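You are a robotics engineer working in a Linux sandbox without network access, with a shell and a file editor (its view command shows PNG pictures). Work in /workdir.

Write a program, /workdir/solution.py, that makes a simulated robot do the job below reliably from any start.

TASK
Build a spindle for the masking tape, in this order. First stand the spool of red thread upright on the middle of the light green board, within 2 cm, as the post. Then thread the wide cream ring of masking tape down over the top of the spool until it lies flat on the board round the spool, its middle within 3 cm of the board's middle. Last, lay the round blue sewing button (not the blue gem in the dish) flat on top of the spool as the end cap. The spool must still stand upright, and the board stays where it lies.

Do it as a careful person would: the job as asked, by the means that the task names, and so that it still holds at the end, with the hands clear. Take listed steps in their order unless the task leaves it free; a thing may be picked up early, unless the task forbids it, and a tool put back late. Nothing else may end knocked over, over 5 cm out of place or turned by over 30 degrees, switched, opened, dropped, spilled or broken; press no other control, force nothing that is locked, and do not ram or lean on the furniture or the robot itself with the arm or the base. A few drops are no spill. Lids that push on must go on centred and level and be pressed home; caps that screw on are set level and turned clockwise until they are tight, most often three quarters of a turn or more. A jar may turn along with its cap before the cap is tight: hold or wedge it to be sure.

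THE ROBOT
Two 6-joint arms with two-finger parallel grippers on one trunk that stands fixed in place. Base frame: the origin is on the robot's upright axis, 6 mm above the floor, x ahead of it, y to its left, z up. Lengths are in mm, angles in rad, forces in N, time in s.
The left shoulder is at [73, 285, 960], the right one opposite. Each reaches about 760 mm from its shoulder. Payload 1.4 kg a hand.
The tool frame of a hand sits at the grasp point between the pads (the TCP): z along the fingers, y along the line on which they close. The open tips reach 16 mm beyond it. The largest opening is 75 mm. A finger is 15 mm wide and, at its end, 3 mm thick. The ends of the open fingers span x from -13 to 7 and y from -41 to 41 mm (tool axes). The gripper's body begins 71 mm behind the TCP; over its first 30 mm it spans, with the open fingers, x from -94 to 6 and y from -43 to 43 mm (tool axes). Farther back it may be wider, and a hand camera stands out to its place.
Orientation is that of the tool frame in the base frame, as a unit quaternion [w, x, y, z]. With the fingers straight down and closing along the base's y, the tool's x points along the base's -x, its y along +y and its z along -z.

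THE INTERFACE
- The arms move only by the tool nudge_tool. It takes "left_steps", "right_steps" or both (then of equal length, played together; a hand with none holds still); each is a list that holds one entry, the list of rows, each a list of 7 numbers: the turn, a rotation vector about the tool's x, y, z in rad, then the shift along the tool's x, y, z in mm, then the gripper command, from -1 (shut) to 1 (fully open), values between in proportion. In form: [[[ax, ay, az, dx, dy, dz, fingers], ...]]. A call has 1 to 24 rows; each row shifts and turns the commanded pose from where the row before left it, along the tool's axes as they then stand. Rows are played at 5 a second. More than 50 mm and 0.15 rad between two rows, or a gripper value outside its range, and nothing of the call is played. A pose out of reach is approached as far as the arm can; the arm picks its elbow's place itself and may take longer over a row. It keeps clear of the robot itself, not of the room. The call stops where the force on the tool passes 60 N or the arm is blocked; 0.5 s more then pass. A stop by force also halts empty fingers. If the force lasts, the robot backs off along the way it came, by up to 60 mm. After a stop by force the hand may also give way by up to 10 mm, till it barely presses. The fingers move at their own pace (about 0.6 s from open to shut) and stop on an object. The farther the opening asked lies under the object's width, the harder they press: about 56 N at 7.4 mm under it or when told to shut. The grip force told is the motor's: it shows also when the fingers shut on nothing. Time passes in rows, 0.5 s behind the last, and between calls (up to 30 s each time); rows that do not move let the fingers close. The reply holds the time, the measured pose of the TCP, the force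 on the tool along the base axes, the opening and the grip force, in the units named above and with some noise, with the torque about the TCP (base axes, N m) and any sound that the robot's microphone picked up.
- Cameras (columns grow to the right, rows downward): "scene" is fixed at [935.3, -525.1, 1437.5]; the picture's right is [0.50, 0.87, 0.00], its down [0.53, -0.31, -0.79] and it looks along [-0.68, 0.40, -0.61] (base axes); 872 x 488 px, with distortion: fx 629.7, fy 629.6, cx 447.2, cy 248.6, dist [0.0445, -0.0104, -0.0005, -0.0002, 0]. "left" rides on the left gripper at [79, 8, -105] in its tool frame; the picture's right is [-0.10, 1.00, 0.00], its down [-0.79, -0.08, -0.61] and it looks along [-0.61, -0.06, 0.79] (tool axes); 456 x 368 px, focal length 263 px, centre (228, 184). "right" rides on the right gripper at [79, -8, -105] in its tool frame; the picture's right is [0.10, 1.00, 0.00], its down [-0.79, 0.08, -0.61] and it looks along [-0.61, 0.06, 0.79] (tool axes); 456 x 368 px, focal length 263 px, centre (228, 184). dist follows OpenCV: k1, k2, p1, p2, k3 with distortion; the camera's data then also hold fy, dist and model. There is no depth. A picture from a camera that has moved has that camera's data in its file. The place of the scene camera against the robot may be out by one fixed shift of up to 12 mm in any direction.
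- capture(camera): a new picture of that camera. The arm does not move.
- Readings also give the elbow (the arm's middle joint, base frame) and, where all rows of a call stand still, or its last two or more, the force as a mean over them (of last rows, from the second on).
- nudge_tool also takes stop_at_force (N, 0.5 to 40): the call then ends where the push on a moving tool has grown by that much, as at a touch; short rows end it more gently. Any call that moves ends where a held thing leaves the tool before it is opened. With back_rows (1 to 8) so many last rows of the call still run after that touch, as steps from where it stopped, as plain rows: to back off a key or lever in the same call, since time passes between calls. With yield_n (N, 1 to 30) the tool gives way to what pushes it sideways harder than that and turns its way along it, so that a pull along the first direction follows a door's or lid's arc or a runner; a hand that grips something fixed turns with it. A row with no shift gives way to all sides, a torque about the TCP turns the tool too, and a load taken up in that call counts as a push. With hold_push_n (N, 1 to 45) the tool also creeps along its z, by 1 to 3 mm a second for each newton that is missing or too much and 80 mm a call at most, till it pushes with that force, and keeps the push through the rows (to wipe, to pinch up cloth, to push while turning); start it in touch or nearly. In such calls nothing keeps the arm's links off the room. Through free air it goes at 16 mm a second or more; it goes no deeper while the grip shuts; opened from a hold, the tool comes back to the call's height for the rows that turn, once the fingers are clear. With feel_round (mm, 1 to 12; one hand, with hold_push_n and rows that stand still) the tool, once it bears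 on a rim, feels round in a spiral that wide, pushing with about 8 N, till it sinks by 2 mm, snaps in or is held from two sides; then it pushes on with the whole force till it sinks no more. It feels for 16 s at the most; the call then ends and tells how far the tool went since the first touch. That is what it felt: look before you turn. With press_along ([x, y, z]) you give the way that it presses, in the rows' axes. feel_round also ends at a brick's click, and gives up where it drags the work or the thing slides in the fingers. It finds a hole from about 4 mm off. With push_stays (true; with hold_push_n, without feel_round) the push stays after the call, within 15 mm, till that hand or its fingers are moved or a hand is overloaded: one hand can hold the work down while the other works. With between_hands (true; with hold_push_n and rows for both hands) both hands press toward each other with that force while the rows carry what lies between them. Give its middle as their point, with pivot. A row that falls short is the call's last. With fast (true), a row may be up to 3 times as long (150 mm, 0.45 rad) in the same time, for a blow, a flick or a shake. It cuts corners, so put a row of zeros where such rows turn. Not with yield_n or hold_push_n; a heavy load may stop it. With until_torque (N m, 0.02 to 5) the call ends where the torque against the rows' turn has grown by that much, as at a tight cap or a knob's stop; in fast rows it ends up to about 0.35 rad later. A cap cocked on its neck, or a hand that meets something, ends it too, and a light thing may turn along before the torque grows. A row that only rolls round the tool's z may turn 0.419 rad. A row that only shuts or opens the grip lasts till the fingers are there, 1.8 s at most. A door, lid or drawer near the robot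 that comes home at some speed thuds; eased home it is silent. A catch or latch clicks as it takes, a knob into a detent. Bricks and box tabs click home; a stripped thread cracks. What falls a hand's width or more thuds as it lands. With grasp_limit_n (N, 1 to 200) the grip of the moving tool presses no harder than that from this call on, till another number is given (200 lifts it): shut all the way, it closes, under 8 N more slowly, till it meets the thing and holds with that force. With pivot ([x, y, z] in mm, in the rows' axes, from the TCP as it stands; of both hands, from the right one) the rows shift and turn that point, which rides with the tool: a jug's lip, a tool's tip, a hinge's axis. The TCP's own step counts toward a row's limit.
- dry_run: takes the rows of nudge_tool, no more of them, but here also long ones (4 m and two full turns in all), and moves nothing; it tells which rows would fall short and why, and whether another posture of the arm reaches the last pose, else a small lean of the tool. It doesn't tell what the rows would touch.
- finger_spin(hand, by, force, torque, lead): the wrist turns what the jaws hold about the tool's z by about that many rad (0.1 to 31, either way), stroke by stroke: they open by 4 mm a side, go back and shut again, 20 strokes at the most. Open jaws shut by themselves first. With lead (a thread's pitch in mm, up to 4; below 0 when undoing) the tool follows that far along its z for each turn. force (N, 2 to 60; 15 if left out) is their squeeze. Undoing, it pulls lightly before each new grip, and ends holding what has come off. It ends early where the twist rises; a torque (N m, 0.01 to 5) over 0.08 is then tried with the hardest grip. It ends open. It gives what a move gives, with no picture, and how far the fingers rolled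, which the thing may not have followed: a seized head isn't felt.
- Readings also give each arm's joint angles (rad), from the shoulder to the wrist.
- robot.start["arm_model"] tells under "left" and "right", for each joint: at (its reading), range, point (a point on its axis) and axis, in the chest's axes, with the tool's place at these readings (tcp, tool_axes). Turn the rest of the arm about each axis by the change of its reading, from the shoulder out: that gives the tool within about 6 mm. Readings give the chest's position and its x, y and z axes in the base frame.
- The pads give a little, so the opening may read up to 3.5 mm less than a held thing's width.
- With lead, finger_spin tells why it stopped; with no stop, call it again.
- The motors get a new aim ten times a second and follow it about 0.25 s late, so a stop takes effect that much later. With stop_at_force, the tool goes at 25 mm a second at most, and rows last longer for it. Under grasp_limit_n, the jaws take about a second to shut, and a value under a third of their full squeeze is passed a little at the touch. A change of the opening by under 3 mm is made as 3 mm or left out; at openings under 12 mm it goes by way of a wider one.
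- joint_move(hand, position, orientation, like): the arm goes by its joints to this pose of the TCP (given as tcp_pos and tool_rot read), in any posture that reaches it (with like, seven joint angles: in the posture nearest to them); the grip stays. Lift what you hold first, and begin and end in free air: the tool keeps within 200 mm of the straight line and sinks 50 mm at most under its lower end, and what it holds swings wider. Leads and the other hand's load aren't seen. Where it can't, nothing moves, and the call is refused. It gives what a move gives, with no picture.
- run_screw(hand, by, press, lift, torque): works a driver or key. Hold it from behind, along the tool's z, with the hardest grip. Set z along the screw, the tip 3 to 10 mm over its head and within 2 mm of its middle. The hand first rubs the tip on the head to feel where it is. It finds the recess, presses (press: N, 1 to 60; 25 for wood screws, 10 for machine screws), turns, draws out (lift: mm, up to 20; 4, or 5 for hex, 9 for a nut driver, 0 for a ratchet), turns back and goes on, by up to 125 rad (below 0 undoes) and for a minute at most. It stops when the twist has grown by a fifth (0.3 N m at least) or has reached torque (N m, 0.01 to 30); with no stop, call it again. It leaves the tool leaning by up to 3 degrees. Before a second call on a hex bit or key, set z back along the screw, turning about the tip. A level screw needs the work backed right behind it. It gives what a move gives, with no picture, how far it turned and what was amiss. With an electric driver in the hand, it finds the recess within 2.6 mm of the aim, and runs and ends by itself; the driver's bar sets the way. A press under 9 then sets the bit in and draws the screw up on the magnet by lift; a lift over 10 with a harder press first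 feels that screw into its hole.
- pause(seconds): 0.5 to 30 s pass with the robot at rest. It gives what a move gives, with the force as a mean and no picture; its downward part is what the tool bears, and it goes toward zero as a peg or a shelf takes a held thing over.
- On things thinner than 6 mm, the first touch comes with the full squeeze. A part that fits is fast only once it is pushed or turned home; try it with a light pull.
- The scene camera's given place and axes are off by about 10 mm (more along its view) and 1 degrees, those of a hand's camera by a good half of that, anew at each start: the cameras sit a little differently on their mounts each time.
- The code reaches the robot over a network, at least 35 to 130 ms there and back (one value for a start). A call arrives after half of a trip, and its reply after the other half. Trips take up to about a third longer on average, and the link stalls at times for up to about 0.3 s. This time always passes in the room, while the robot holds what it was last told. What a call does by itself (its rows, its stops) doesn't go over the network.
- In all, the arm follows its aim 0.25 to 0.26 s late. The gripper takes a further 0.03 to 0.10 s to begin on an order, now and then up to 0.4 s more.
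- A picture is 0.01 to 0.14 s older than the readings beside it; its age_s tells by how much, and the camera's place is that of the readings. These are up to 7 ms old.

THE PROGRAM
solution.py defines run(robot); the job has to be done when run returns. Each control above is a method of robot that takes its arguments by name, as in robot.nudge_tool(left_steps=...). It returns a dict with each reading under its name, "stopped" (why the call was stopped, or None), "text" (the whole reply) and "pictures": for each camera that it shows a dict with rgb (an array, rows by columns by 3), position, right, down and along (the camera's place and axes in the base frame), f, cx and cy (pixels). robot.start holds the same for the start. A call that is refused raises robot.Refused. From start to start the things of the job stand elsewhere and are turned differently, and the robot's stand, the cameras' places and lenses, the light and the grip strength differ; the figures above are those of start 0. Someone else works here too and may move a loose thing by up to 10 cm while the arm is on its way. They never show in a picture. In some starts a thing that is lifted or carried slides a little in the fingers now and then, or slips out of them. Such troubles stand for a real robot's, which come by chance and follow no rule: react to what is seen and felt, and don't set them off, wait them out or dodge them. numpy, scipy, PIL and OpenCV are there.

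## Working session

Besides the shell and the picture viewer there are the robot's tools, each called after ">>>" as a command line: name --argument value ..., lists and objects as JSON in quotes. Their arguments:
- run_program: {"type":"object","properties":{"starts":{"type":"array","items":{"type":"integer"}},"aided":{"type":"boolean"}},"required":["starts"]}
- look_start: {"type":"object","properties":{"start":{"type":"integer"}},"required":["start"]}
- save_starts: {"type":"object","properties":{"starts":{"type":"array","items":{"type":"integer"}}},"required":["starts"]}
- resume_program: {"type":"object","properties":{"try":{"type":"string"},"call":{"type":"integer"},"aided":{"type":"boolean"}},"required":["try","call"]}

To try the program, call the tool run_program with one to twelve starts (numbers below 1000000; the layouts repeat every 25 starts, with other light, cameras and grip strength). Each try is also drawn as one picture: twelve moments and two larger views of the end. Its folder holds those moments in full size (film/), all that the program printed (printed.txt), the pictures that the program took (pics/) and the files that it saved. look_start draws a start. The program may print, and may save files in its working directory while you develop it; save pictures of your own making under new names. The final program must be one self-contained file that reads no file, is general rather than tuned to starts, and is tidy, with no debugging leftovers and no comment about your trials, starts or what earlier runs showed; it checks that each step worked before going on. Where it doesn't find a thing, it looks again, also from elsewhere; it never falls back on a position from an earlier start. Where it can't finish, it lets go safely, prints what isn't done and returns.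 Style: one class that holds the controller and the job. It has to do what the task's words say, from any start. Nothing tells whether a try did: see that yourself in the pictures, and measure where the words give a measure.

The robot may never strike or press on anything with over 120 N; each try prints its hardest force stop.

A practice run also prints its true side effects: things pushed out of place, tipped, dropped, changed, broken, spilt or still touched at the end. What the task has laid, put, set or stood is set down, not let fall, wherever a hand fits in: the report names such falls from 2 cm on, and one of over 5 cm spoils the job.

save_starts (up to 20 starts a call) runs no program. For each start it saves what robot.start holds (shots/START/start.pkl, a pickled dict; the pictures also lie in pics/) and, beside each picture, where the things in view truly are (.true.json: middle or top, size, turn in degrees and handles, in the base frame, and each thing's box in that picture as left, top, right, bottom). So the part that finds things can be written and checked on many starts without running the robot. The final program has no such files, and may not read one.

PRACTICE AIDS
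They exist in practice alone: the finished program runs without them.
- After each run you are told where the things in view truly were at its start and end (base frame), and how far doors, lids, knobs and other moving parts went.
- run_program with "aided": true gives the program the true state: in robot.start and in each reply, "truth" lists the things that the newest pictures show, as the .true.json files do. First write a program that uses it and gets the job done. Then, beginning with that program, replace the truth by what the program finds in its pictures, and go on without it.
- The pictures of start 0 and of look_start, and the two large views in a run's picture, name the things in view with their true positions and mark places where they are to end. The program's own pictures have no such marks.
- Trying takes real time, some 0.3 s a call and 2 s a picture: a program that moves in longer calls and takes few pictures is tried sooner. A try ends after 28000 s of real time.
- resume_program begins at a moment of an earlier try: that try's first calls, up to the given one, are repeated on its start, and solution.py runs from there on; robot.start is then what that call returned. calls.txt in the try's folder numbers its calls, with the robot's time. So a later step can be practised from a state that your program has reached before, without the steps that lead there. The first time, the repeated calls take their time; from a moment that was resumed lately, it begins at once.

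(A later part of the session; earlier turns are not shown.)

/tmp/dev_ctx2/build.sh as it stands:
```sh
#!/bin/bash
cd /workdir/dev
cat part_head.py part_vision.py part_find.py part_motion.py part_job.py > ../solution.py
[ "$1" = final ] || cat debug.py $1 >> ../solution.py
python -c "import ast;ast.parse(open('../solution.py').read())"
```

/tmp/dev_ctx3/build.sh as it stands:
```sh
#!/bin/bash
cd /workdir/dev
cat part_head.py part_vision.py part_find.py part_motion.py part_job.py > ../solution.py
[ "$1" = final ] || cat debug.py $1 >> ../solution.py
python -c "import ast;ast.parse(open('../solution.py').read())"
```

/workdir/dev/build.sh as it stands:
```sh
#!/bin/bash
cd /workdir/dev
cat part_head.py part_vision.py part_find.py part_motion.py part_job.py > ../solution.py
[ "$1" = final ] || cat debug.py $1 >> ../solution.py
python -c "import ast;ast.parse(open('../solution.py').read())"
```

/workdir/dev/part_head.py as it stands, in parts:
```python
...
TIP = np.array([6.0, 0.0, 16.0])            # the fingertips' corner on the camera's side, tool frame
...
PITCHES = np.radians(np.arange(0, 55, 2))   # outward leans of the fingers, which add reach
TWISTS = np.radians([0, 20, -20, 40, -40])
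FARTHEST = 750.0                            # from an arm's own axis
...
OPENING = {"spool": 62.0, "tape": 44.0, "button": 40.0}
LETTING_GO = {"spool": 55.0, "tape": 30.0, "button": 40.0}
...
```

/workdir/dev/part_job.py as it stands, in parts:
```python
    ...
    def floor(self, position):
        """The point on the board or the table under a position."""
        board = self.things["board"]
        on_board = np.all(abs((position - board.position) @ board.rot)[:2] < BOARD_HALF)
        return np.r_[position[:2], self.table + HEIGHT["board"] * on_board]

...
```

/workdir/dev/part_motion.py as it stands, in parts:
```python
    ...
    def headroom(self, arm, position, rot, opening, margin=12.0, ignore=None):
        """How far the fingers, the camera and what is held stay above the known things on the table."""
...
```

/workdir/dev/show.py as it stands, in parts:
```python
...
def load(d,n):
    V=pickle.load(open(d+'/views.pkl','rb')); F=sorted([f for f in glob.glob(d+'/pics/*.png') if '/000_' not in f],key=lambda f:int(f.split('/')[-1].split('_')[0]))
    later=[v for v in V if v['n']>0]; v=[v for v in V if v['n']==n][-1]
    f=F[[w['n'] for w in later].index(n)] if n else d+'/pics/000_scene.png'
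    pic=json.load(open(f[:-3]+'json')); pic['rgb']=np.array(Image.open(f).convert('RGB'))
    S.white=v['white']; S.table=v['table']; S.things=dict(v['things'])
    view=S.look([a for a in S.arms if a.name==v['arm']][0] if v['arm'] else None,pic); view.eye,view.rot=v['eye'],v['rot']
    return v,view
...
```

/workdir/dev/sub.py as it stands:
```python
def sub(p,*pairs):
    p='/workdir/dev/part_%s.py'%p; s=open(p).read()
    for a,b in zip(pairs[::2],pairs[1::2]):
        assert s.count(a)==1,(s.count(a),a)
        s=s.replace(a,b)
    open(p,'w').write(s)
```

```bash
cd /workdir && cat dev/part_job.py
```

```text
    # ------------------------------------------------------------------ knowing where things are

    def floor(self, position):
        """The point on the board or the table under a position."""
        board = self.things["board"]
        on_board = np.all(abs((position - board.position) @ board.rot)[:2] < BOARD_HALF)
        return np.r_[position[:2], self.table + HEIGHT["board"] * on_board]

    def sight(self, view, kind, near=None, within=40.0, touched=False):
        """Looks for a thing, anywhere or near a place, and notes where it is; touched if its level has been felt."""
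        def spread(place):
            level = LEVEL_SPREAD + bool(view.arm) * LEVEL_SLOPE * apart(place, self.things["board"].position)
            return np.array([30, 30, 0.5 if touched else level, 0, 0, 0])

        if near is None:
            places = [self.floor(place) for place in self.guesses(view, kind, self.table)]
        else:
            places = [near] + [place if apart(place, near) < 25 else self.floor(place)
                               for place in self.guesses(view, kind, near[2]) if apart(place, near) < within]
        refuted = [] if view.arm else self.refuted[kind]
        fits = [self.fit(view, kind, place, LEVEL, spread(place)) for place in places
                if min(apart(place, arm.points[0]) for arm in self.arms) < FARTHEST
                and all(apart(place, wrong) > 25 for wrong in refuted)]
        fits = [seen for seen in fits if seen and seen.score > 0.6 and seen.share > 0.4]
        if not fits:
            return None
        self.things[kind] = max(fits, key=lambda seen: seen.share)
        return self.things[kind]

    def scene_views(self):
        """The scene camera's view as it is, and then with the arms drawn back to two places."""
        yield self.look()
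        for outward in (0.0, 0.9):
            for arm in self.arms:
                self.park(arm, outward)
            yield self.look()

    def survey(self):
        """Finds the board, and with it the table, and notes the other things that the same view shows."""
        for view in self.scene_views():
            board = self.find_board(view)
            if board:
                break
        else:
            raise RuntimeError("the green board is nowhere to be seen")
        if self.table is None:
            self.white["scene"], self.table = view.grey, board.position[2]
        board.position = self.cast(view, self.project(view, board.position), self.table)
        board.rot = turn_onto(board.rot[:, 2], UP) @ board.rot
        self.things["board"] = board
        for kind in RADIUS.keys() - self.things.keys():
            self.sight(view, kind)

    def search(self, kind):
        """Looks for a thing with the scene camera, and then over the table with the hand cameras."""
        if any(self.sight(view, kind) for view in self.scene_views()):
            return
        middle = self.floor(self.things["board"].position)
        for arm in self.arms:
            self.calibrate(arm)
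            inward = -np.sign(arm.points[0][1])
            targets = [middle] + [self.floor(arm.points[0] + turn(UP * inward * bearing) @ [radius, 0, 0])
                                  for radius, bearings in ((470, (0.5, 0.05, -0.4)), (650, (-0.3, 0.1, 0.5)))
                                  for bearing in bearings]
            if any(self.sight(self.view_from(arm, target, 300), kind) for target in targets):
                return
        raise RuntimeError(f"the {kind} is nowhere to be seen")

    def calibrate(self, arm):
        """Learns the arm's errors from views of the board, unless they are known."""
        for _ in range(3):
            if arm.calibrated:
                return
            board, sightings, tips, misfit = self.things["board"], [], [], np.inf
            self.set_opening(arm, FULL_OPENING)
            for distance, twist, lean in CALIBRATION_VIEWS:
                view = self.view_from(arm, board.position, distance, twist, lean)
                self.white.setdefault(arm.name, view.grey)
                seen = self.fit(view, "board", board.position, board.rot, np.repeat([40, 0.1], 3), span=48)
                tips += filter(None, [self.fingertips(view)])
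                if seen and seen.score > 0.7 and seen.share > 0.3:
                    sightings.append((view, seen))
                    arm.errors, misfit = self.solve_errors(arm, sightings, tips, board)
            arm.calibrated = len(sightings) >= 3 and len(tips) > 0 and misfit < 100
            if not arm.calibrated:
                arm.errors = np.zeros_like(arm.errors)
                self.park(arm)
                self.survey()
            arm.low[ELBOW] = STRAIGHT_ELBOW + 0.15 + max(-0.05, -arm.errors[ELBOW])
        if not arm.calibrated:
            raise RuntimeError(f"the {arm.name} hand's camera does not find the board")

    def true_up(self, view):
        """Corrects a hand camera's view, and its arm's model, by the board. False if the board does not lie there."""
        board = self.things["board"]
        seen = self.fit(view, "board", board.position, board.rot, np.repeat([6, 0.02], 3), span=32)
        if not seen or seen.score < 0.6 or np.linalg.norm(seen.position - board.position) > 16:
            return False
        view.eye += board.position - seen.position
        view.arm.errors[9:12] += board.position - seen.position
        return True

    def inspect(self, arm, kinds):
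        """Looks at the board's middle, if need be from several sides, and notes which of the things are there."""
        for kind in kinds:
            self.things.pop(kind, None)
        for twist in (0.0, 0.6, -0.6):
            view = self.view_from(arm, self.goal("spool") + 20 * UP, 230, twist, lean=0.1)
            if not self.true_up(view) and twist == 0:
                self.park(arm)
                self.survey()
            for kind in kinds:
                if kind not in self.things and (kind == "spool" or "spool" in self.things):
                    self.sight(view, kind, self.goal(kind))
                if kind not in self.things:
                    self.sight(view, kind, self.goal("spool"), within=130)
            if all(kind in self.things for kind in kinds):
                return

    # ------------------------------------------------------------------ picking and placing

    @staticmethod
    def hold(kind, pitch, side):
        """Where a thing's underside is in the tool frame when it is gripped; a ring hangs to one side."""
        up = np.array([-np.sin(pitch), 0.0, -np.cos(pitch)])
        if kind == "spool":
            return np.array([0.0, 0.0, 6.0]) - 27 * up
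        if kind == "tape":
            return np.array([-3.0, side * (RADIUS[kind] + HOLE_RADIUS) / 2, -3.0]) - HEIGHT[kind] * up
        inward = np.array([np.cos(pitch), 0.0, -np.sin(pitch)])
        return TIP + np.interp(pitch, [0, 0.2, 0.7], [-5.0, -3.5, -0.5]) * inward

    def stance(self, arm, kind, place, pitch, side):
        """A tool pose, in reach and with room for the hand, that holds a thing at place; or None."""
        hold = self.hold(kind, pitch, side)
        for twist in TWISTS:
            rot = self.attitude(arm, place - self.attitude(arm, place, pitch, twist) @ hold, pitch, twist)
            position = place - rot @ hold
            if ((position + rot @ CAMERA)[2] - CAMERA_RADIUS < place[2] + 8
                    or not all(self.reaches(arm, position + height * UP, rot) for height in (0, OVER_SPOOL if kind == "tape" else 20))):
                return None
            if self.headroom(arm, position, rot, LETTING_GO[kind], margin=2, ignore=kind) > -1:
                return position, rot
        return None

    def plan(self, kind, place, goal):
        """The arm, pitch and side that take a thing from place to goal most steeply, with reach to spare; or None."""
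        options = []
        for arm in self.arms:
            side = np.sign(self.bearing(arm, place) - self.bearing(arm, goal)) or 1.0
            serving = (pitch for pitch in PITCHES
                       if all(self.stance(arm, kind, end, pitch, side) for end in (place, goal)))
            pitches = list(islice(serving, 5))
            if pitches:
                options.append((arm, np.median(pitches), side))
        return min(options, key=lambda option: option[1], default=None)

    def sight_again(self, arm, kind, allowed, touched=False):
        """Looks at a thing with the hand's camera. Raises InterruptedError if it has gone or been moved."""
        expected = self.things.pop(kind).position
        seen = self.sight(self.look(arm), kind, expected, 140, touched)
        if not seen:
            self.refuted[kind].append(expected)
        if not seen or apart(seen.position, expected) > allowed:
            raise InterruptedError(f"the {kind} is not where it was")
        return seen.position

    def straddle(self, arm, kind, rot, hold):
        """Brings the open fingers round a thing until the hand's camera shows it between them; returns its place.

        The button is so thin that the fingertips have to rest on what it lies on. They are lifted for each
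        correction, since dragging them would strain the arm, which would then spring off as they close.
        """
        thin, aim = kind == "button", self.things[kind].position - rot @ hold
        for tried in range(5):
            self.move(arm, aim + thin * 5 * UP, rot, tolerance=2.0)
            aim[:2] = self.tool(arm)[0][:2]
            if thin:
                self.lower(arm, aim[2], patience=5)
            position, axes = self.tool(arm)
            aim[2] = position[2]
            if thin:
                self.things[kind].position[2] = (position + axes @ hold)[2]
            place = self.sight_again(arm, kind, 12, touched=thin)
            off = place - position - axes @ hold
            if np.all(abs(off @ np.c_[np.cross(axes[:, 1], UP), axes[:, 1], UP]) < np.add(AIM[kind], tried / 4)):
                return place
            aim += off
        raise InterruptedError(f"the fingers do not come to rest beside the {kind}")

    def pick(self, arm, kind, pitch, side):
        """Closes in on a thing, looking at it on the way, and lifts it."""
        place, hold = self.things[kind].position, self.hold(kind, pitch, side)
        self.rise(arm, 90)
        self.set_opening(arm, OPENING[kind])
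        for back, allowed in ((120, 50), (50, 12)):
            stance = self.stance(arm, kind, place, pitch, side)
            if not stance:
                raise InterruptedError(f"the {kind} needs another grip")
            position, rot = stance
            self.travel(arm, position - back * rot[:, 2], rot, clearance=10, pace=30 if back > 50 else 12)
            place = self.sight_again(arm, kind, allowed)
        self.move(arm, place - rot @ hold - 30 * rot[:, 2] + 6 * UP, rot, tolerance=4)
        place = self.straddle(arm, kind, rot, hold)
        if not -3 < self.grip(arm, SQUEEZE[kind]) - WIDTH[kind] < 8:
            raise InterruptedError(f"the fingers missed the {kind}")
        position, axes = self.tool(arm)
        inside = (self.things.pop(kind).position - position) @ axes
        arm.held = SimpleNamespace(kind=kind, position=np.r_[inside[0], hold[1], inside[2]], rot=axes.T,
                                   pitch=pitch, side=side, origin=place)
        threaded = "spool" in self.things and apart(self.things["spool"].position, place) < HOLE_RADIUS
        self.move(arm, position + (OVER_SPOOL if threaded else CARRY) * UP, axes)
        self.check_held(arm)

    def check_held(self, arm):
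        """Sees how the thing sits in the fingers now, and returns the view."""
        view, held = self.look(arm), arm.held
        position, rot = self.tool(arm)
        seen = self.fit(view, held.kind, position + rot @ held.position, rot @ held.rot, PLAY[held.kind], 16, rot)
        if seen and seen.score > 0.6:
            held.position, held.rot = (seen.position - position) @ rot, rot.T @ seen.rot
        return view

    def carrying(self, arm, place):
        """The tool pose that has the held thing level enough, with its underside at place."""
        held = arm.held
        rot = self.attitude(arm, place - self.attitude(arm, place, held.pitch) @ held.position, held.pitch)
        levelling = turn_vector(turn_onto(rot @ held.rot[:, 2], UP))
        lean = np.linalg.norm(levelling) + 1e-9
        for angle in np.linspace(np.clip(lean - LEAN[held.kind], 0, 0.25), 0, 4):
            axes = turn(levelling * angle / lean) @ rot
            if self.reaches(arm, place - axes @ held.position, axes):
                break
        return place - axes @ held.position, axes

    def carry(self, arm, place):
        self.travel(arm, *self.carrying(arm, place), clearance=16, pace=18)
        return self.check_held(arm)

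    def set_down(self, arm, place):
        """Lowers the held thing straight down until it bears on place, and lets go."""
        self.move(arm, *self.carrying(arm, place + 10 * UP), tolerance=4)
        self.check_held(arm)
        self.settle(arm, *self.carrying(arm, place + 10 * UP), tolerance=3)
        self.lower(arm, self.carrying(arm, place)[0][2])
        self.let_go(arm, place)

    def let_go(self, arm, place):
        kind, arm.held = arm.held.kind, None
        self.things[kind] = SimpleNamespace(position=place, rot=LEVEL)
        self.set_opening(arm, LETTING_GO[kind])
        position, rot = self.tool(arm)
        self.move(arm, position - 45 * rot[:, 2] + 8 * UP, rot)

    def put_aside(self, arm, place):
        self.carry(arm, place + CARRY * UP)
        self.set_down(arm, place)

    def stand_spool(self, arm):
        if not self.true_up(self.carry(arm, self.goal("spool") + (CARRY - 4) * UP)):
            del self.things["board"]
            raise InterruptedError("the board is not where it was")
        self.set_down(arm, self.goal("spool"))

    def check_spool(self, view):
        """Notes where exactly the spool stands. Raises InterruptedError if it is not there any more."""
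        self.true_up(view)
        if not self.sight(view, "spool", self.floor(self.things.pop("spool").position), within=20):
            raise InterruptedError("the spool is not where it was")

    def thread_tape(self, arm):
        spool, base = self.things["spool"].position, arm.points[0]
        beside = base + turn(UP * arm.held.side * 115 / apart(spool, base)) @ (spool - base)
        self.check_spool(self.carry(arm, beside + (CARRY - 4) * UP))
        self.move(arm, *self.carrying(arm, beside + OVER_SPOOL * UP), tolerance=4)
        # Off centre, the ring leaves more room for the finger inside it.
        place = self.goal("tape") - 5 * arm.held.side * self.tool(arm)[1][:, 1] * [1, 1, 0]
        self.move(arm, *self.carrying(arm, place + OVER_SPOOL * UP), tolerance=5, pace=14)
        self.set_down(arm, place)

    def lay_button(self, arm):
        view = self.carry(arm, self.goal("button") + 16 * UP)
        for gap in (7.0, 2.5, 2.5, 2.5, 2.5, 2.5):
            self.check_spool(view)
            position, rot = self.tool(arm)
            off = position + rot @ arm.held.position - self.goal("button")
            if np.hypot(*off[:2]) < 3.5 and off[2] < 4.5:
                return self.let_go(arm, self.goal("button"))
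            self.move(arm, *self.carrying(arm, self.goal("button") + gap * UP), tolerance=1.8, pace=4)
            view = self.check_held(arm)
        raise InterruptedError("the button does not come to rest over the spool")

    # ------------------------------------------------------------------ the job

    def goal(self, kind):
        if kind == "spool":
            return self.floor(self.things["board"].position)
        spool = self.things["spool"].position
        return spool + HEIGHT["spool"] * UP if kind == "button" else spool

    def in_place(self, kind):
        if kind not in self.things or "spool" not in self.things:
            return False
        position, goal = self.things[kind].position, self.goal(kind)
        allowed = ALLOWED_ONCE_BUILT_ON if kind == "spool" and self.in_place("tape") else ALLOWED[kind]
        return apart(position, goal) < allowed and abs(position[2] - goal[2]) < 10

    def spare_places(self, kind):
        """Free places on the board's ends where a thing can wait."""
        board = self.things["board"]
        offsets = [(93, 0)] if kind == "tape" else [(115, 45), (115, -45)]
        places = [self.floor(board.position + board.rot @ [end * x, y, 0]) for end in (-1, 1) for x, y in offsets]
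        return [place for place in places
                if all(apart(place, self.things[other].position) > RADIUS[kind] + RADIUS[other] + 5
                       for other in RADIUS.keys() & self.things.keys() - {kind})]

    def transfer(self, kind, aside=False):
        """One attempt to bring a thing to its goal, or aside; by way of the other arm if neither reaches both."""
        if kind not in self.things:
            return self.search(kind)
        place = self.things[kind].position
        plan, spare = None if aside else self.plan(kind, place, self.goal(kind)), None
        for option in self.spare_places(kind):
            if not plan and (aside or self.plan(kind, option, self.goal(kind))):
                plan, spare = self.plan(kind, place, option), option
        if not plan:
            raise RuntimeError(f"the {kind} is out of reach")
        arm, pitch, side = plan
        placed = [other for other in RADIUS if other != kind and self.in_place(other)]
        if not arm.calibrated:
            self.calibrate(arm)
            if placed:
                self.inspect(arm, placed)
            return
        for other in self.arms:
            if other is not arm:
                self.park(other)
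        self.pick(arm, kind, pitch, side)
        if spare is not None:
            self.put_aside(arm, spare)
            return
        {"spool": self.stand_spool, "tape": self.thread_tape, "button": self.lay_button}[kind](arm)
        self.inspect(arm, placed + [kind])

    def free_hands(self):
        """Puts back what a hand still holds, and draws empty fingers away from the table."""
        for arm in self.arms:
            if arm.held:
                self.put_aside(arm, arm.held.origin)
            elif self.tool(arm)[0][2] < self.table + 100:
                self.set_opening(arm, max(self.width(arm) + 6, 30) if self.width(arm) < 68 else FULL_OPENING)
                self.rise(arm, 110)

    def run(self):
        trouble = None
        try:
            for _ in range(ATTEMPTS):
                try:
                    if self.table:
                        self.free_hands()
                    if "board" not in self.things:
                        self.survey()
                    kind = next((kind for kind in RADIUS if not self.in_place(kind)), None)
                    if not kind:
                        break
                    self.transfer(kind)
                except InterruptedError as setback:
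                    print("Trying again:", setback)
        except RuntimeError as error:
            trouble = error
        for arm in self.arms:
            self.park(arm)
        missing = [kind for kind in RADIUS if not self.in_place(kind)]
        print(f"Not done: {', '.join(missing)} ({trouble or 'too many attempts'})" if missing else "The spindle is built.")


def run(robot):
    Spindle(robot).run()
```

```bash
cd /workdir && cat dev/debug.py dev/sub.py dev/show.py dev/x6.py dev/t1.py dev/hack5.py; ls -la runs/015_start32 runs/014_start33; ls shots shots/0 shots/0/*
```

```text
# ======== development wrapper
import pickle as _pk, functools as _ft, time as _time
_LOG=open('trace.txt','w'); _CALLS=open('moves.txt','w'); _D=[0]; _N=[0]; _TR=[None]; _VIEWS=[]
_NAME={'spool':'thread spool','board':'small green backdrop board','tape':'masking tape','button':'button'}
def _fmt(v):
    if isinstance(v,SimpleNamespace):
        if hasattr(v,'axes'): return v.name
        if hasattr(v,'focal'): return 'view%s'%getattr(v,'n','')
        return '<%s tilt %.1f%s>'%(_fmt(v.position),np.degrees(np.arccos(min(1,v.rot[2,2]))),' s%.2f/%.2f'%(v.score,v.share) if hasattr(v,'score') else '')
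    if isinstance(v,np.ndarray):
        if v.shape==(3,3): return 'R(p%.1f)'%np.degrees(np.arccos(min(1,abs(v[2,2]))))
        return '['+' '.join('%.1f'%x if abs(v).max()>3 else '%.3f'%x for x in v.ravel()[:18])+']'
    if isinstance(v,(tuple,list)): return '('+', '.join(_fmt(x) for x in v[:6])+')'
    if isinstance(v,float): return '%.2f'%v
    if isinstance(v,dict): return '{}'
    return str(v)
def _say(*a): print('  '*_D[0]+' '.join(map(str,a)),file=_LOG,flush=True)
class _Robot:
    def __init__(s,r): s.r=r; s.start=r.start; s.Refused=r.Refused; _TR[0]=r.start.get('truth')
    def __getattr__(s,n):
        def f(**k):
            _N[0]+=1; r=getattr(s.r,n)(**k)
            if r.get('truth') is not None: _TR[0]=r['truth']
            if n=='nudge_tool':
                h='left' if 'left_steps' in k else 'right'
                print(_N[0],'t%.1f'%r['t'],h,len(k[h+'_steps'][0]),'g%.2f'%k[h+'_steps'][0][-1][-1],r[h+'_tcp_pos'],'w',r[h+'_grip_width'],'ff',r[h+'_finger_force'],'F',r[h+'_force'],file=_CALLS,flush=True)
            if r.get('stopped') or 'reach' in r['text'] or 'sound' in r['text']:
                _say('!!',_N[0],r.get('stopped'),[l for l in r['text'].split('\n') if not l.startswith(('left_','right_','chest','t:','truth'))])
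            return r
        return f
def _wrap(name):
    f=getattr(Spindle,name)
    @_ft.wraps(f)
    def g(self,*a,**k):
        big=name in _BIG; n0=_N[0]
        head='%s(%s)'%(name,', '.join([_fmt(x) for x in a]+['%s=%s'%(x,_fmt(y)) for x,y in k.items()]))
        if big: _say('#%d t%.0f'%(n0,self.reading['t']),head)
        _D[0]+=1
        try: r=f(self,*a,**k)
        except Exception as e:
            if not hasattr(e,'said'): e.said=1; _say('XX #%d'%_N[0],name,repr(e))
            raise
        finally: _D[0]-=1
        x=''
        if name in('move','settle','travel','go_through'):
            x='calls %d err %s'%(_N[0]-n0,_fmt(self.tool(a[0])[0]-a[1])) if name!='go_through' else ''
        if name=='lower': x='calls %d at %s F %s lag %s'%(_N[0]-n0,_fmt(self.tool(a[0])[0]),self.reading[a[0].name+'_force'],_fmt(a[0].command-self.joints(a[0])))
        if name=='look':
            r.n=_N[0]; head='look'
            if _TR[0]:
                b=[t for t in self.robot.start['truth'] if t['name']==_NAME['board']][0]
                off=(self.things['board'].position if 'board' in self.things else 0)-(np.array(b['centre'])-[0,0,2]) if not hasattr(self,'_off') else self._off
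                if 'board' in self.things: self._off=off
                x=' '.join('%s%s t%s'%(k,_fmt(np.array(t['centre'])+off-UP*HEIGHT[k]/2),t['tilt']) for k in RADIUS for t in _TR[0] if t['name']==_NAME[k])
            _VIEWS.append(dict(n=r.n,arm=r.arm and r.arm.name,eye=r.eye.copy(),joints=r.arm and r.joints,errors=r.arm and r.arm.errors.copy(),rot=r.rot,table=self.table,things=dict(self.things),white=dict(self.white),tool=r.arm and self.tool(r.arm),held=r.arm and r.arm.held and SimpleNamespace(**vars(r.arm.held))))
        if name=='check_held' and a[0].held:
            p,R=self.tool(a[0]); h=a[0].held; x='tool %s world %s w %.1f'%(_fmt(h.position),_fmt(SimpleNamespace(position=p+R@h.position,rot=R@h.rot)),self.reading[a[0].name+'_grip_width'])
        if name=='solve_errors': head=name; r_='%s misfit %.1f n %d tips %d'%(np.round(np.r_[np.degrees(r[0][:9]),r[0][9:15]],1).tolist(),r[1],len(a[1]),len(a[2]))
        else: r_=_fmt(r)
        if name=='fit':
            _VIEWS[-1].setdefault('fits',[]).append((a[1],r))
            if a[1] in RADIUS and a[4][3]==0 and (not r or r.score>.6 or r.score<.35): return r
            head='fit '+a[1]
        if big and r is None or name=='settle' and _D[0]>3 or name=='let_go': return r
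        _say('=' if big else '#%d'%_N[0],name if big else head,'->',r_,x)
        return r
    setattr(Spindle,name,g)
_BIG=('transfer','pick','place','calibrate','inspect','search','locate','stand_spool','thread_tape','lay_button','put_aside','free_hands','stand_up')
for _n in _BIG+('plan','look','fit','sight','move','settle','travel','lower','grip','check_held','solve_errors','let_go','true_up'):
    if hasattr(Spindle,_n): _wrap(_n)
def run(robot):
    t0=_time.time()
    try:
        if 'HACK' in globals(): HACK(_Robot(robot))
        else: Spindle(_Robot(robot)).run()
    finally:
        _pk.dump(_VIEWS,open('views.pkl','wb')); print('calls',_N[0],'real %.0f'%(_time.time()-t0))
def sub(p,*pairs):
    p='/workdir/dev/part_%s.py'%p; s=open(p).read()
    for a,b in zip(pairs[::2],pairs[1::2]):
        assert s.count(a)==1,(s.count(a),a)
        s=s.replace(a,b)
    open(p,'w').write(s)
# show.py rundir [cols] n n n...   -> /tmp/m.png
exec(open('/workdir/dev/t1.py').read())
import glob
from PIL import Image,ImageDraw
S=mk(pickle.load(open('shots/0/start.pkl','rb')))
def load(d,n):
    V=pickle.load(open(d+'/views.pkl','rb')); F=sorted([f for f in glob.glob(d+'/pics/*.png') if '/000_' not in f],key=lambda f:int(f.split('/')[-1].split('_')[0]))
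    later=[v for v in V if v['n']>0]; v=[v for v in V if v['n']==n][-1]
    f=F[[w['n'] for w in later].index(n)] if n else d+'/pics/000_scene.png'
    pic=json.load(open(f[:-3]+'json')); pic['rgb']=np.array(Image.open(f).convert('RGB'))
    S.white=v['white']; S.table=v['table']; S.things=dict(v['things'])
    view=S.look([a for a in S.arms if a.name==v['arm']][0] if v['arm'] else None,pic); view.eye,view.rot=v['eye'],v['rot']
    return v,view
if __name__=='__main__':
    cols=int(sys.argv[1]); tiles=[]
    for a in sys.argv[2:]:
        if not a.isdigit(): d=a; continue
        v,view=load(d,int(a)); sc=1 if cols>2 else 2
        im=cv2.resize(view.rgb.clip(0,255).astype(np.uint8),None,fx=sc,fy=sc,interpolation=cv2.INTER_CUBIC)
        for k,f in v.get('fits',[]):
            if f and f.score>.4: draw(S,view,k,f,im,sc,(255,0,255) if f.score>.6 else (255,255,0))
        im=Image.fromarray(im); im.thumbnail((456*sc,368*sc)); ImageDraw.Draw(im).text((3,3),d[-12:]+' '+a,fill=(255,255,0)); tiles.append(im)
    w,h=456*sc,368*sc; W=Image.new('RGB',(w*cols,h*((len(tiles)+cols-1)//cols)))
    for i,t in enumerate(tiles): W.paste(t,(w*(i%cols),h*(i//cols)))
    W.save('/tmp/m.png')
__n=__name__; __name__="x"; exec(open("/workdir/dev/v2.py").read()); __name__=__n
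tiles=[]
for a in sys.argv[1:]:
    d,n,k=a.split(':'); n=int(n); v,view=load('runs/'+d,n); t=truths('runs/'+d)[n][k][0]
    fs=[f for kk,f in v.get('fits',[]) if kk==k]; print(a,[f and (f.position,round(f.score,2)) for f in fs])
    f=max([f for f in fs if f],key=lambda f:f.share,default=SimpleNamespace(position=t,rot=LEVEL))
    c=S.project(view,f.position+UP*HEIGHT[k]/2); r=40 if k=='button' else 80; sc=400//(2*r); c=np.clip(c.astype(int),r,np.array(view.rgb.shape[1::-1])-r)
    im=cv2.resize(view.rgb.clip(0,255).astype(np.uint8),None,fx=sc,fy=sc,interpolation=cv2.INTER_CUBIC); draw(S,view,k,f,im,sc,(255,255,0))
    lk=cv2.resize((np.dstack([view.like['robot'],view.like[k]*0,view.like[k]])*255).astype(np.uint8),None,fx=sc,fy=sc,interpolation=cv2.INTER_NEAREST)
    h=r*3//5 if k=='button' else r
    tiles.append(np.vstack([x[(c[1]-h)*sc:(c[1]+h)*sc,(c[0]-r)*sc:(c[0]+r)*sc] for x in (im,lk)]))
while len(tiles)%4: tiles.append(tiles[0]*0)
Image.fromarray(np.vstack([np.hstack(tiles[i:i+4]) for i in range(0,len(tiles),4)])).save('/tmp/m.png')
import sys,pickle,json,types; sys.path.insert(0,'dev')
exec(open('dev/part_head.py').read()+open('dev/part_vision.py').read()+open('dev/part_find.py').read()+open('dev/part_motion.py').read()+open('dev/part_job.py').read())
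np.set_printoptions(suppress=True,precision=2,linewidth=220)
def mk(st): return Spindle(types.SimpleNamespace(start=st))
def draw(S,view,kind,f,im=None,sc=2,col=(255,0,255)):
    if im is None: im=cv2.resize(view.rgb.clip(0,255).astype(np.uint8),None,fx=sc,fy=sc,interpolation=cv2.INTER_CUBIC)
    pts,n=S.outline(view,kind,f.position,f.rot); px=(S.project(view,f.position+pts@f.rot.T)+.5)*sc
    for u,v in px.astype(int):
        if 0<=u<im.shape[1] and 0<=v<im.shape[0]: im[v,u]=col
    return im

def HACK(robot):
    S=Spindle(robot); S.survey(); arm=S.arms[1]; S.calibrate(arm)
    base=Spindle.hold; home=S.things['button'].position.copy()
    S.things.pop('spool',None); S.things.pop('tape',None)
    for p in (36,45,24):
        pitch=np.radians(p)
        for extra in (3,5,7,1,-1,-3):
            inward=np.array([np.cos(pitch),0,-np.sin(pitch)])
            S.hold=lambda k,pp,s: TIP+extra*inward
            if 'button' not in S.things: S.refuted['button']=[]; S.search('button')
            if not S.stance(arm,'button',S.things['button'].position,pitch,1): print(p,extra,'no stance'); continue
            try:
                S.pick(arm,'button',pitch,1)
                R=S.tool(arm)[1]; h=arm.held
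                print(p,extra,'held w',S.width(arm),'inward %.1f up %.1f tilt %.1f'%((h.position-TIP)@inward,(R@(h.position-TIP))[2],np.degrees(np.arccos((R@h.rot)[2,2]))))
                S.put_aside(arm,np.r_[home[:2],h.origin[2]])
            except InterruptedError as e:
                print(p,extra,e)
                try: S.free_hands()
                except InterruptedError as e: print(e)
runs/014_start33:
total 1480
drwxr-xr-x  2 agent agent    4096 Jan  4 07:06 .
drwxr-xr-x 66 agent agent    4096 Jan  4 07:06 ..
-rw-r--r--  1 agent agent    8415 Jan  1  1970 calls.txt
-rw-r--r--  1 agent agent 1210134 Jan  1  1970 film.png
-rw-r--r--  1 agent agent   24568 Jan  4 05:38 moves.txt
-rw-r--r--  1 agent agent     432 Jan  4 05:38 printed.txt
-rw-r--r--  1 agent agent   58591 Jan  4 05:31 solution.py
-rw-r--r--  1 agent agent   45735 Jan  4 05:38 trace.txt
-rw-r--r--  1 agent agent  142121 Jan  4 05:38 views.pkl

runs/015_start32:
total 1648
drwxr-xr-x  2 agent agent    4096 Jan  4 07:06 .
drwxr-xr-x 66 agent agent    4096 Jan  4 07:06 ..
-rw-r--r--  1 agent agent   12643 Jan  1  1970 calls.txt
-rw-r--r--  1 agent agent 1318785 Jan  1  1970 film.png
-rw-r--r--  1 agent agent   36749 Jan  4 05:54 moves.txt
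-rw-r--r--  1 agent agent     773 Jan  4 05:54 printed.txt
-rw-r--r--  1 agent agent   60040 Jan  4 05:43 solution.py
-rw-r--r--  1 agent agent   61838 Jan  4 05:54 trace.txt
-rw-r--r--  1 agent agent  174577 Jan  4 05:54 views.pkl
shots/0/start.pkl

shots:
0
1
10
11
12
13
14
2
3
4
5
6
7
8
9

shots/0:
pics
start.pkl

shots/0/pics:
000_left.json
000_left.png
000_left.true.json
000_right.json
000_right.png
000_right.true.json
000_scene.json
000_scene.png
000_scene.true.json
```

```bash
cd /workdir && cp -r dev /workdir/dev_ctx4_backup && cat dev/v2.py && cat > /tmp/e.py <<'EOF'
exec(open('/workdir/dev/sub.py').read())
sub('job',
"np.interp(pitch, [0, 0.2, 0.7], [-5.0, -3.5, -0.5])","np.interp(pitch, [0, 0.2, 0.42, 0.6], [-5.0, -3.5, 0.5, 4.0])",
"((120, 50), (50, 12))","((120, 50), (50, 20))",
'''            if self.headroom(arm, position, rot, LETTING_GO[kind], margin=2, ignore=kind) > -1:
                return position, rot''',
'''            tips = position + np.array([[x, y * (OPENING[kind] / 2 + 6), TIP[2]] for x in (-8, 10) for y in (-1, 1)]) @ rot.T
            on_edge = kind == "button" and any(self.floor(tip)[2] > self.floor(place)[2] for tip in tips)
            if not on_edge and self.headroom(arm, position, rot, LETTING_GO[kind], margin=2, ignore=kind) > -1:
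                return position, rot''')
sub('head',"TWISTS = np.radians([0, 20, -20, 40, -40])","TWISTS = np.radians([0, 20, -20, 40, -40, 60, -60, 80, -80])")
EOF
python /tmp/e.py && dev/build.sh && python - <<'EOF'
import json,numpy as np
for s in range(15):
    T=json.load(open(f'/workdir/shots/{s}/pics/000_scene.true.json'))
    T=T if isinstance(T,list) else T.get('things',T)
    if s==0: print(T[0])
    d={t['name']:t for t in T}
    b=d['small green backdrop board']
    print(s,[ (k,d[k].get('centre')) for k in ('thread spool','masking tape','button') if k in d], b.get('centre'), b.get('turn',b.get('yaw')))
EOF
```

```text
__n=__name__; __name__="x"; exec(open("/workdir/dev/show.py").read()); __name__=__n
import re
def truths(d):
    truth={}
    for l in open(d+'/trace.txt'):
        m=re.search(r'look -> view(\d+) (.*)',l)
        if m: truth[int(m[1])]={k:(np.array(v.split(),float),int(t)) for k,v,t in re.findall(r'(\w+)\[(.*?)\] t(\d+)',m[2])}
    return truth
if __name__=='__main__':
  tiles=[]
  for a in sys.argv[1:]:
    d,n,k=a.split(':'); d='runs/'+d; n=int(n); v,view=load(d,n); t=truths(d)[n][k][0]
    f=S.fit(view,k,t,LEVEL,np.array([30,30,.01,0,0,0])); print(a,f.position-t,f.bleed)
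    c=S.project(view,f.position+UP*HEIGHT[k]/2).astype(int); r=30 if k=='button' else 48; sc=480//(2*r)
    raw=np.array(Image.open(sorted([x for x in glob.glob(d+'/pics/*.png') if '/000_' not in x],key=lambda f:int(f.split('/')[-1].split('_')[0]))[[w['n'] for w in pickle.load(open(d+'/views.pkl','rb')) if w['n']>0].index(n)]).convert('RGB'))
    im=cv2.resize(raw,None,fx=sc,fy=sc,interpolation=cv2.INTER_CUBIC); draw(S,view,k,f,im,sc,(255,255,0))
    tiles.append(im[(c[1]-r)*sc:(c[1]+r)*sc,(c[0]-r)*sc:(c[0]+r)*sc])
  while len(tiles)%3: tiles.append(tiles[0]*0)
  Image.fromarray(np.vstack([np.hstack(tiles[i:i+3]) for i in range(0,len(tiles),3)])).save('/tmp/m.png')
{'name': 'thread spool', 'centre': [489.0, -284.0, 795.0], 'size': [28.0, 28.0, 43.0], 'yaw': -103.0, 'tilt': 0, 'foot_top_z': [774.0, 817.0], 'box': [433, 377, 455, 415]}
0 [('thread spool', [489.0, -284.0, 795.0]), ('masking tape', [388.0, -383.0, 786.0]), ('button', [399.0, 258.0, 776.0])] [415.0, -32.0, 776.0] 91.0
1 [('thread spool', [601.0, -379.0, 798.0]), ('masking tape', [435.0, -271.0, 789.0]), ('button', [531.0, 270.0, 778.0])] [491.0, -23.0, 779.0] -93.0
2 [('thread spool', [616.0, -294.0, 798.0]), ('masking tape', [445.0, -300.0, 789.0]), ('button', [445.0, 248.0, 778.0])] [474.0, -9.0, 779.0] 82.0
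3 [('thread spool', [669.0, -220.0, 804.0]), ('masking tape', [551.0, -293.0, 795.0]), ('button', [517.0, 297.0, 784.0])] [582.0, 36.0, 784.0] -121.0
4 [('thread spool', [705.0, -81.0, 792.0]), ('masking tape', [529.0, -316.0, 783.0]), ('button', [384.0, 384.0, 773.0])] [450.0, 51.0, 773.0] 125.0
5 [('thread spool', [606.0, -303.0, 801.0]), ('masking tape', [442.0, -426.0, 792.0]), ('button', [337.0, 279.0, 782.0])] [442.0, -9.0, 782.0] 105.0
6 [('thread spool', [722.0, -231.0, 804.0]), ('masking tape', [601.0, -281.0, 795.0]), ('button', [618.0, 353.0, 785.0])] [597.0, 115.0, 785.0] -105.0
7 [('thread spool', [632.0, -377.0, 806.0]), ('masking tape', [503.0, -264.0, 797.0]), ('button', [573.0, 251.0, 787.0])] [557.0, -24.0, 787.0] -96.0
8 [('thread spool', [618.0, -230.0, 795.0]), ('masking tape', [542.0, -402.0, 786.0]), ('button', [403.0, 117.0, 776.0])] [514.0, -8.0, 776.0] 94.0
9 [('thread spool', [653.0, -268.0, 803.0]), ('masking tape', [517.0, -294.0, 794.0]), ('button', [674.0, 244.0, 783.0])] [567.0, 23.0, 784.0] -107.0
10 [('thread spool', [520.0, -152.0, 793.0]), ('masking tape', [481.0, -266.0, 784.0]), ('button', [466.0, 239.0, 773.0])] [460.0, 37.0, 773.0] -92.0
11 [('thread spool', [583.0, -101.0, 799.0]), ('masking tape', [537.0, -315.0, 790.0]), ('button', [409.0, 305.0, 780.0])] [468.0, 46.0, 780.0] -89.0
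12 [('thread spool', [640.0, -211.0, 811.0]), ('masking tape', [519.0, -430.0, 802.0]), ('button', [490.0, 278.0, 792.0])] [460.0, -8.0, 792.0] -102.0
13 [('thread spool', [571.0, -194.0, 800.0]), ('masking tape', [425.0, -274.0, 791.0]), ('button', [353.0, 316.0, 780.0])] [431.0, 89.0, 780.0] 105.0
14 [('thread spool', [717.0, -208.0, 809.0]), ('masking tape', [551.0, -229.0, 800.0]), ('button', [496.0, 271.0, 790.0])] [551.0, 56.0, 790.0] 101.0
```

>>> run_program --starts '[9,31,39,33,84,51,56,57,58,61,62,64]' --aided true

```text
start 9: the program ran to its end; ended at 159 s after 122 calls; force stops 0; side effects: none; picture: runs/016_start9/film.png
truly, at the start (base frame, mm): thread spool middle [653.0, -268.0, 803.0], turned 5.0 degrees; small green backdrop board middle [567.0, 23.0, 784.0], turned -107.0 degrees; masking tape middle [517.0, -294.0, 794.0], turned -69.0 degrees; button middle [674.0, 244.0, 783.0], turned 136.0 degrees
truly, at the end (base frame, mm): thread spool middle [568.0, 23.0, 807.0], turned 35.0 degrees; small green backdrop board middle [567.0, 23.0, 784.0], turned -107.0 degrees; masking tape middle [568.0, 27.0, 798.0], turned -34.0 degrees; button middle [568.0, 23.0, 830.0], turned 113.0 degrees
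truly, parts that move: rubber roll turns from 0 (shut) to 360 (open) degrees: 0 at the start, 0 to 0 on the way, 0 at the end; kitchen scale tare button slides from 0 (shut) to 2 (open) mm: -0 at the start, -0 to -0 on the way, -0 at the end
The spindle is built.
calls 122 real 164

start 31: the program ran to its end; ended at 204 s after 158 calls; force stops 0; side effects: none; picture: runs/016_start31/film.png
truly, at the start (base frame, mm): thread spool middle [722.0, -231.0, 804.0], turned 46.0 degrees; small green backdrop board middle [597.0, 115.0, 785.0], turned -105.0 degrees; masking tape middle [601.0, -281.0, 795.0], turned -166.0 degrees; button middle [618.0, 353.0, 785.0], turned -150.0 degrees
truly, at the end (base frame, mm): thread spool middle [597.0, 115.0, 808.0], turned 99.0 degrees; small green backdrop board middle [597.0, 115.0, 785.0], turned -105.0 degrees; masking tape middle [595.0, 121.0, 799.0], turned -127.0 degrees; button middle [600.0, 114.0, 832.0], turned 178.0 degrees
truly, parts that move: rubber roll turns from 0 (shut) to 360 (open) degrees: 0 at the start, 0 to 0 on the way, 0 at the end; kitchen scale tare button slides from 0 (shut) to 2 (open) mm: -0 at the start, -0 to -0 on the way, -0 at the end
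Trying again: the button is not where it was
The spindle is built.
calls 158 real 205

start 39: the program ran to its end; ended at 161 s after 117 calls; force stops 0; side effects: none; picture: runs/016_start39/film.png
truly, at the start (base frame, mm): thread spool middle [717.0, -208.0, 809.0], turned 16.0 degrees; small green backdrop board middle [551.0, 56.0, 790.0], turned 101.0 degrees; masking tape middle [551.0, -229.0, 800.0], turned -108.0 degrees; button middle [496.0, 271.0, 790.0], turned 17.0 degrees
truly, at the end (base frame, mm): thread spool middle [551.0, 54.0, 813.0], turned 43.0 degrees; small green backdrop board middle [551.0, 56.0, 790.0], turned 101.0 degrees; masking tape middle [551.0, 61.0, 804.0], turned -79.0 degrees; button middle [552.0, 52.0, 837.0], turned -4.0 degrees
truly, parts that move: kitchen scale tare button slides from 0 (shut) to 2 (open) mm: -0 at the start, -0 to -0 on the way, -0 at the end; rubber roll turns from 0 (shut) to 360 (open) degrees: 0 at the start, 0 to 0 on the way, 0 at the end
The spindle is built.
calls 117 real 168

start 33: the program ran to its end; ended at 158 s after 121 calls; force stops 0; side effects: none; picture: runs/016_start33/film.png
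truly, at the start (base frame, mm): thread spool middle [618.0, -230.0, 795.0], turned -49.0 degrees; small green backdrop board middle [514.0, -8.0, 776.0], turned 94.0 degrees; masking tape middle [542.0, -402.0, 786.0], turned 58.0 degrees; button middle [403.0, 117.0, 776.0], turned -114.0 degrees; spoon middle [696.0, -51.0, 783.0], turned -86.0 degrees
truly, at the end (base frame, mm): thread spool middle [516.0, -6.0, 799.0], turned -23.0 degrees; small green backdrop board middle [514.0, -8.0, 776.0], turned 94.0 degrees; masking tape middle [517.0, 1.0, 790.0], turned 113.0 degrees; button middle [518.0, -5.0, 823.0], turned -94.0 degrees
truly, parts that move: rubber roll turns from 0 (shut) to 360 (open) degrees: 0 at the start, 0 to 0 on the way, 0 at the end
Trying again: the tape slipped out of the fingers
The spindle is built.
calls 121 real 170

start 84: the program ran to its end; ended at 201 s after 156 calls; force stops 0; side effects: none; picture: runs/016_start84/film.png
truly, at the start (base frame, mm): thread spool middle [653.0, -268.0, 803.0], turned 5.0 degrees; small green backdrop board middle [567.0, 23.0, 784.0], turned -107.0 degrees; masking tape middle [517.0, -294.0, 794.0], turned -69.0 degrees; button middle [674.0, 244.0, 783.0], turned 136.0 degrees
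truly, at the end (base frame, mm): thread spool middle [568.0, 26.0, 807.0], turned 34.0 degrees; small green backdrop board middle [567.0, 23.0, 784.0], turned -107.0 degrees; masking tape middle [571.0, 32.0, 798.0], turned -36.0 degrees; button middle [571.0, 25.0, 830.0], turned 114.0 degrees
truly, parts that move: rubber roll turns from 0 (shut) to 360 (open) degrees: 0 at the start, 0 to 0 on the way, 0 at the end; kitchen scale tare button slides from 0 (shut) to 2 (open) mm: -0 at the start, -0 to -0 on the way, -0 at the end
Trying again: the fingers missed the button
The spindle is built.
calls 156 real 201

start 51: the program ran to its end; ended at 212 s after 164 calls; force stops 0; side effects: none; picture: runs/016_start51/film.png
truly, at the start (base frame, mm): thread spool middle [601.0, -379.0, 798.0], turned -166.0 degrees; small green backdrop board middle [491.0, -23.0, 779.0], turned -93.0 degrees; masking tape middle [435.0, -271.0, 789.0], turned -38.0 degrees; button middle [531.0, 270.0, 778.0], turned -13.0 degrees
truly, at the end (base frame, mm): thread spool middle [490.0, -23.0, 802.0], turned -122.0 degrees; small green backdrop board middle [491.0, -23.0, 779.0], turned -93.0 degrees; masking tape middle [487.0, -17.0, 793.0], turned -11.0 degrees; button middle [491.0, -24.0, 825.0], turned -47.0 degrees; spoon middle [667.0, -67.0, 786.0], turned -87.0 degrees
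truly, parts that move: kitchen scale tare button slides from 0 (shut) to 2 (open) mm: -0 at the start, -0 to -0 on the way, -0 at the end; rubber roll turns from 0 (shut) to 360 (open) degrees: 0 at the start, 0 to 0 on the way, 0 at the end
The spindle is built.
calls 164 real 204

start 56: the program ran to its end; ended at 182 s after 130 calls; force stops 0; side effects: none; picture: runs/016_start56/film.png
truly, at the start (base frame, mm): thread spool middle [722.0, -231.0, 804.0], turned 46.0 degrees; small green backdrop board middle [597.0, 115.0, 785.0], turned -105.0 degrees; masking tape middle [601.0, -281.0, 795.0], turned -166.0 degrees; button middle [618.0, 353.0, 785.0], turned -150.0 degrees
truly, at the end (base frame, mm): thread spool middle [594.0, 112.0, 808.0], turned 98.0 degrees; small green backdrop board middle [597.0, 115.0, 785.0], turned -105.0 degrees; masking tape middle [594.0, 119.0, 799.0], turned -122.0 degrees; button middle [618.0, 353.0, 785.0], turned -150.0 degrees
truly, parts that move: rubber roll turns from 0 (shut) to 360 (open) degrees: 0 at the start, 0 to 0 on the way, 0 at the end
Trying again: the tape slipped out of the fingers
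Not done: button (the left hand's camera does not find the board)
calls 130 real 179

start 57: the program ran to its end; ended at 168 s after 125 calls; force stops 0; side effects: none; picture: runs/016_start57/film.png
truly, at the start (base frame, mm): thread spool middle [632.0, -377.0, 806.0], turned -156.0 degrees; small green backdrop board middle [557.0, -24.0, 787.0], turned -96.0 degrees; masking tape middle [503.0, -264.0, 797.0], turned -1.0 degrees; button middle [573.0, 251.0, 787.0], turned -108.0 degrees
truly, at the end (base frame, mm): thread spool middle [561.0, -21.0, 810.0], turned -119.0 degrees; small green backdrop board middle [557.0, -24.0, 787.0], turned -96.0 degrees; masking tape middle [562.0, -12.0, 801.0], turned 25.0 degrees; button middle [561.0, -22.0, 834.0], turned -136.0 degrees
truly, parts that move: kitchen scale tare button slides from 0 (shut) to 2 (open) mm: -0 at the start, -0 to -0 on the way, -0 at the end; rubber roll turns from 0 (shut) to 360 (open) degrees: 0 at the start, 0 to 0 on the way, 0 at the end
The spindle is built.
calls 125 real 175

start 58: the program ran to its end; ended at 183 s after 145 calls; force stops 0; side effects: none; picture: runs/016_start58/film.png
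truly, at the start (base frame, mm): thread spool middle [618.0, -230.0, 795.0], turned -49.0 degrees; small green backdrop board middle [514.0, -8.0, 776.0], turned 94.0 degrees; masking tape middle [542.0, -402.0, 786.0], turned 58.0 degrees; button middle [403.0, 117.0, 776.0], turned -114.0 degrees; spoon middle [696.0, -51.0, 783.0], turned -86.0 degrees
truly, at the end (base frame, mm): thread spool middle [518.0, -8.0, 799.0], turned -22.0 degrees; small green backdrop board middle [514.0, -8.0, 776.0], turned 94.0 degrees; masking tape middle [519.0, 0.0, 790.0], turned 105.0 degrees; button middle [518.0, -7.0, 823.0], turned -94.0 degrees
truly, parts that move: kitchen scale tare button slides from 0 (shut) to 2 (open) mm: -0 at the start, -0 to -0 on the way, -0 at the end; rubber roll turns from 0 (shut) to 360 (open) degrees: 0 at the start, 0 to 0 on the way, 0 at the end
The spindle is built.
calls 145 real 187

start 61: the program ran to its end; ended at 753 s after 560 calls; force stops 0; side effects: none; picture: runs/016_start61/film.png
truly, at the start (base frame, mm): thread spool middle [583.0, -101.0, 799.0], turned -8.0 degrees; small green backdrop board middle [468.0, 46.0, 780.0], turned -89.0 degrees; masking tape middle [537.0, -315.0, 790.0], turned 2.0 degrees; button middle [409.0, 305.0, 780.0], turned -12.0 degrees; spoon middle [633.0, 49.0, 787.0], turned -81.0 degrees
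truly, at the end (base frame, mm): thread spool middle [453.0, 69.0, 803.0], turned 6.0 degrees; small green backdrop board middle [449.0, 73.0, 780.0], turned -91.0 degrees; masking tape middle [602.0, -266.0, 790.0], turned 19.0 degrees; button middle [409.0, 305.0, 780.0], turned -12.0 degrees; soaking bowl middle [695.0, 220.0, 807.0], turned -89.0 degrees
truly, parts that move: kitchen scale tare button slides from 0 (shut) to 2 (open) mm: -0 at the start, -0 to -0 on the way, -0 at the end; rubber roll turns from 0 (shut) to 360 (open) degrees: 0 at the start, 0 to 0 on the way, 0 at the end
Trying again: the tape is not where it was
Trying again: the spool is not where it was
Trying again: the spool is not where it was
Trying again: the spool is not where it was
Trying again: the spool is not where it was
Trying again: the tape slipped out of the fingers
Trying again: the spool is not where it was
Trying again: the spool is not where it was
Trying again: the spool is not where it was
Trying again: the spool is not where it was
Not done: tape, button (too many attempts)
calls 560 real 753

start 62: the program ran to its end; ended at 167 s after 130 calls; force stops 0; side effects: none; picture: runs/016_start62/film.png
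truly, at the start (base frame, mm): thread spool middle [640.0, -211.0, 811.0], turned 103.0 degrees; small green backdrop board middle [460.0, -8.0, 792.0], turned -102.0 degrees; masking tape middle [519.0, -430.0, 802.0], turned -89.0 degrees; button middle [490.0, 278.0, 792.0], turned 118.0 degrees
truly, at the end (base frame, mm): thread spool middle [465.0, -3.0, 815.0], turned 131.0 degrees; small green backdrop board middle [460.0, -8.0, 792.0], turned -102.0 degrees; masking tape middle [466.0, 5.0, 806.0], turned -31.0 degrees; button middle [466.0, -5.0, 839.0], turned 83.0 degrees
truly, parts that move: rubber roll turns from 0 (shut) to 360 (open) degrees: 0 at the start, 0 to 0 on the way, 0 at the end; kitchen scale tare button slides from 0 (shut) to 2 (open) mm: -0 at the start, -0 to -0 on the way, -0 at the end
Trying again: the tape is not where it was
The spindle is built.
calls 130 real 172

start 64: the program ran to its end; ended at 150 s after 112 calls; force stops 0; side effects: none; picture: runs/016_start64/film.png
truly, at the start (base frame, mm): thread spool middle [717.0, -208.0, 809.0], turned 16.0 degrees; small green backdrop board middle [551.0, 56.0, 790.0], turned 101.0 degrees; masking tape middle [551.0, -229.0, 800.0], turned -108.0 degrees; button middle [496.0, 271.0, 790.0], turned 17.0 degrees
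truly, at the end (base frame, mm): thread spool middle [552.0, 55.0, 813.0], turned 44.0 degrees; small green backdrop board middle [551.0, 56.0, 790.0], turned 101.0 degrees; masking tape middle [548.0, 57.0, 804.0], turned -76.0 degrees; button middle [553.0, 54.0, 837.0], turned -6.0 degrees
truly, parts that move: kitchen scale tare button slides from 0 (shut) to 2 (open) mm: -0 at the start, -0 to -0 on the way, -0 at the end; rubber roll turns from 0 (shut) to 360 (open) degrees: 0 at the start, 0 to 0 on the way, 0 at the end
The spindle is built.
calls 112 real 157
```

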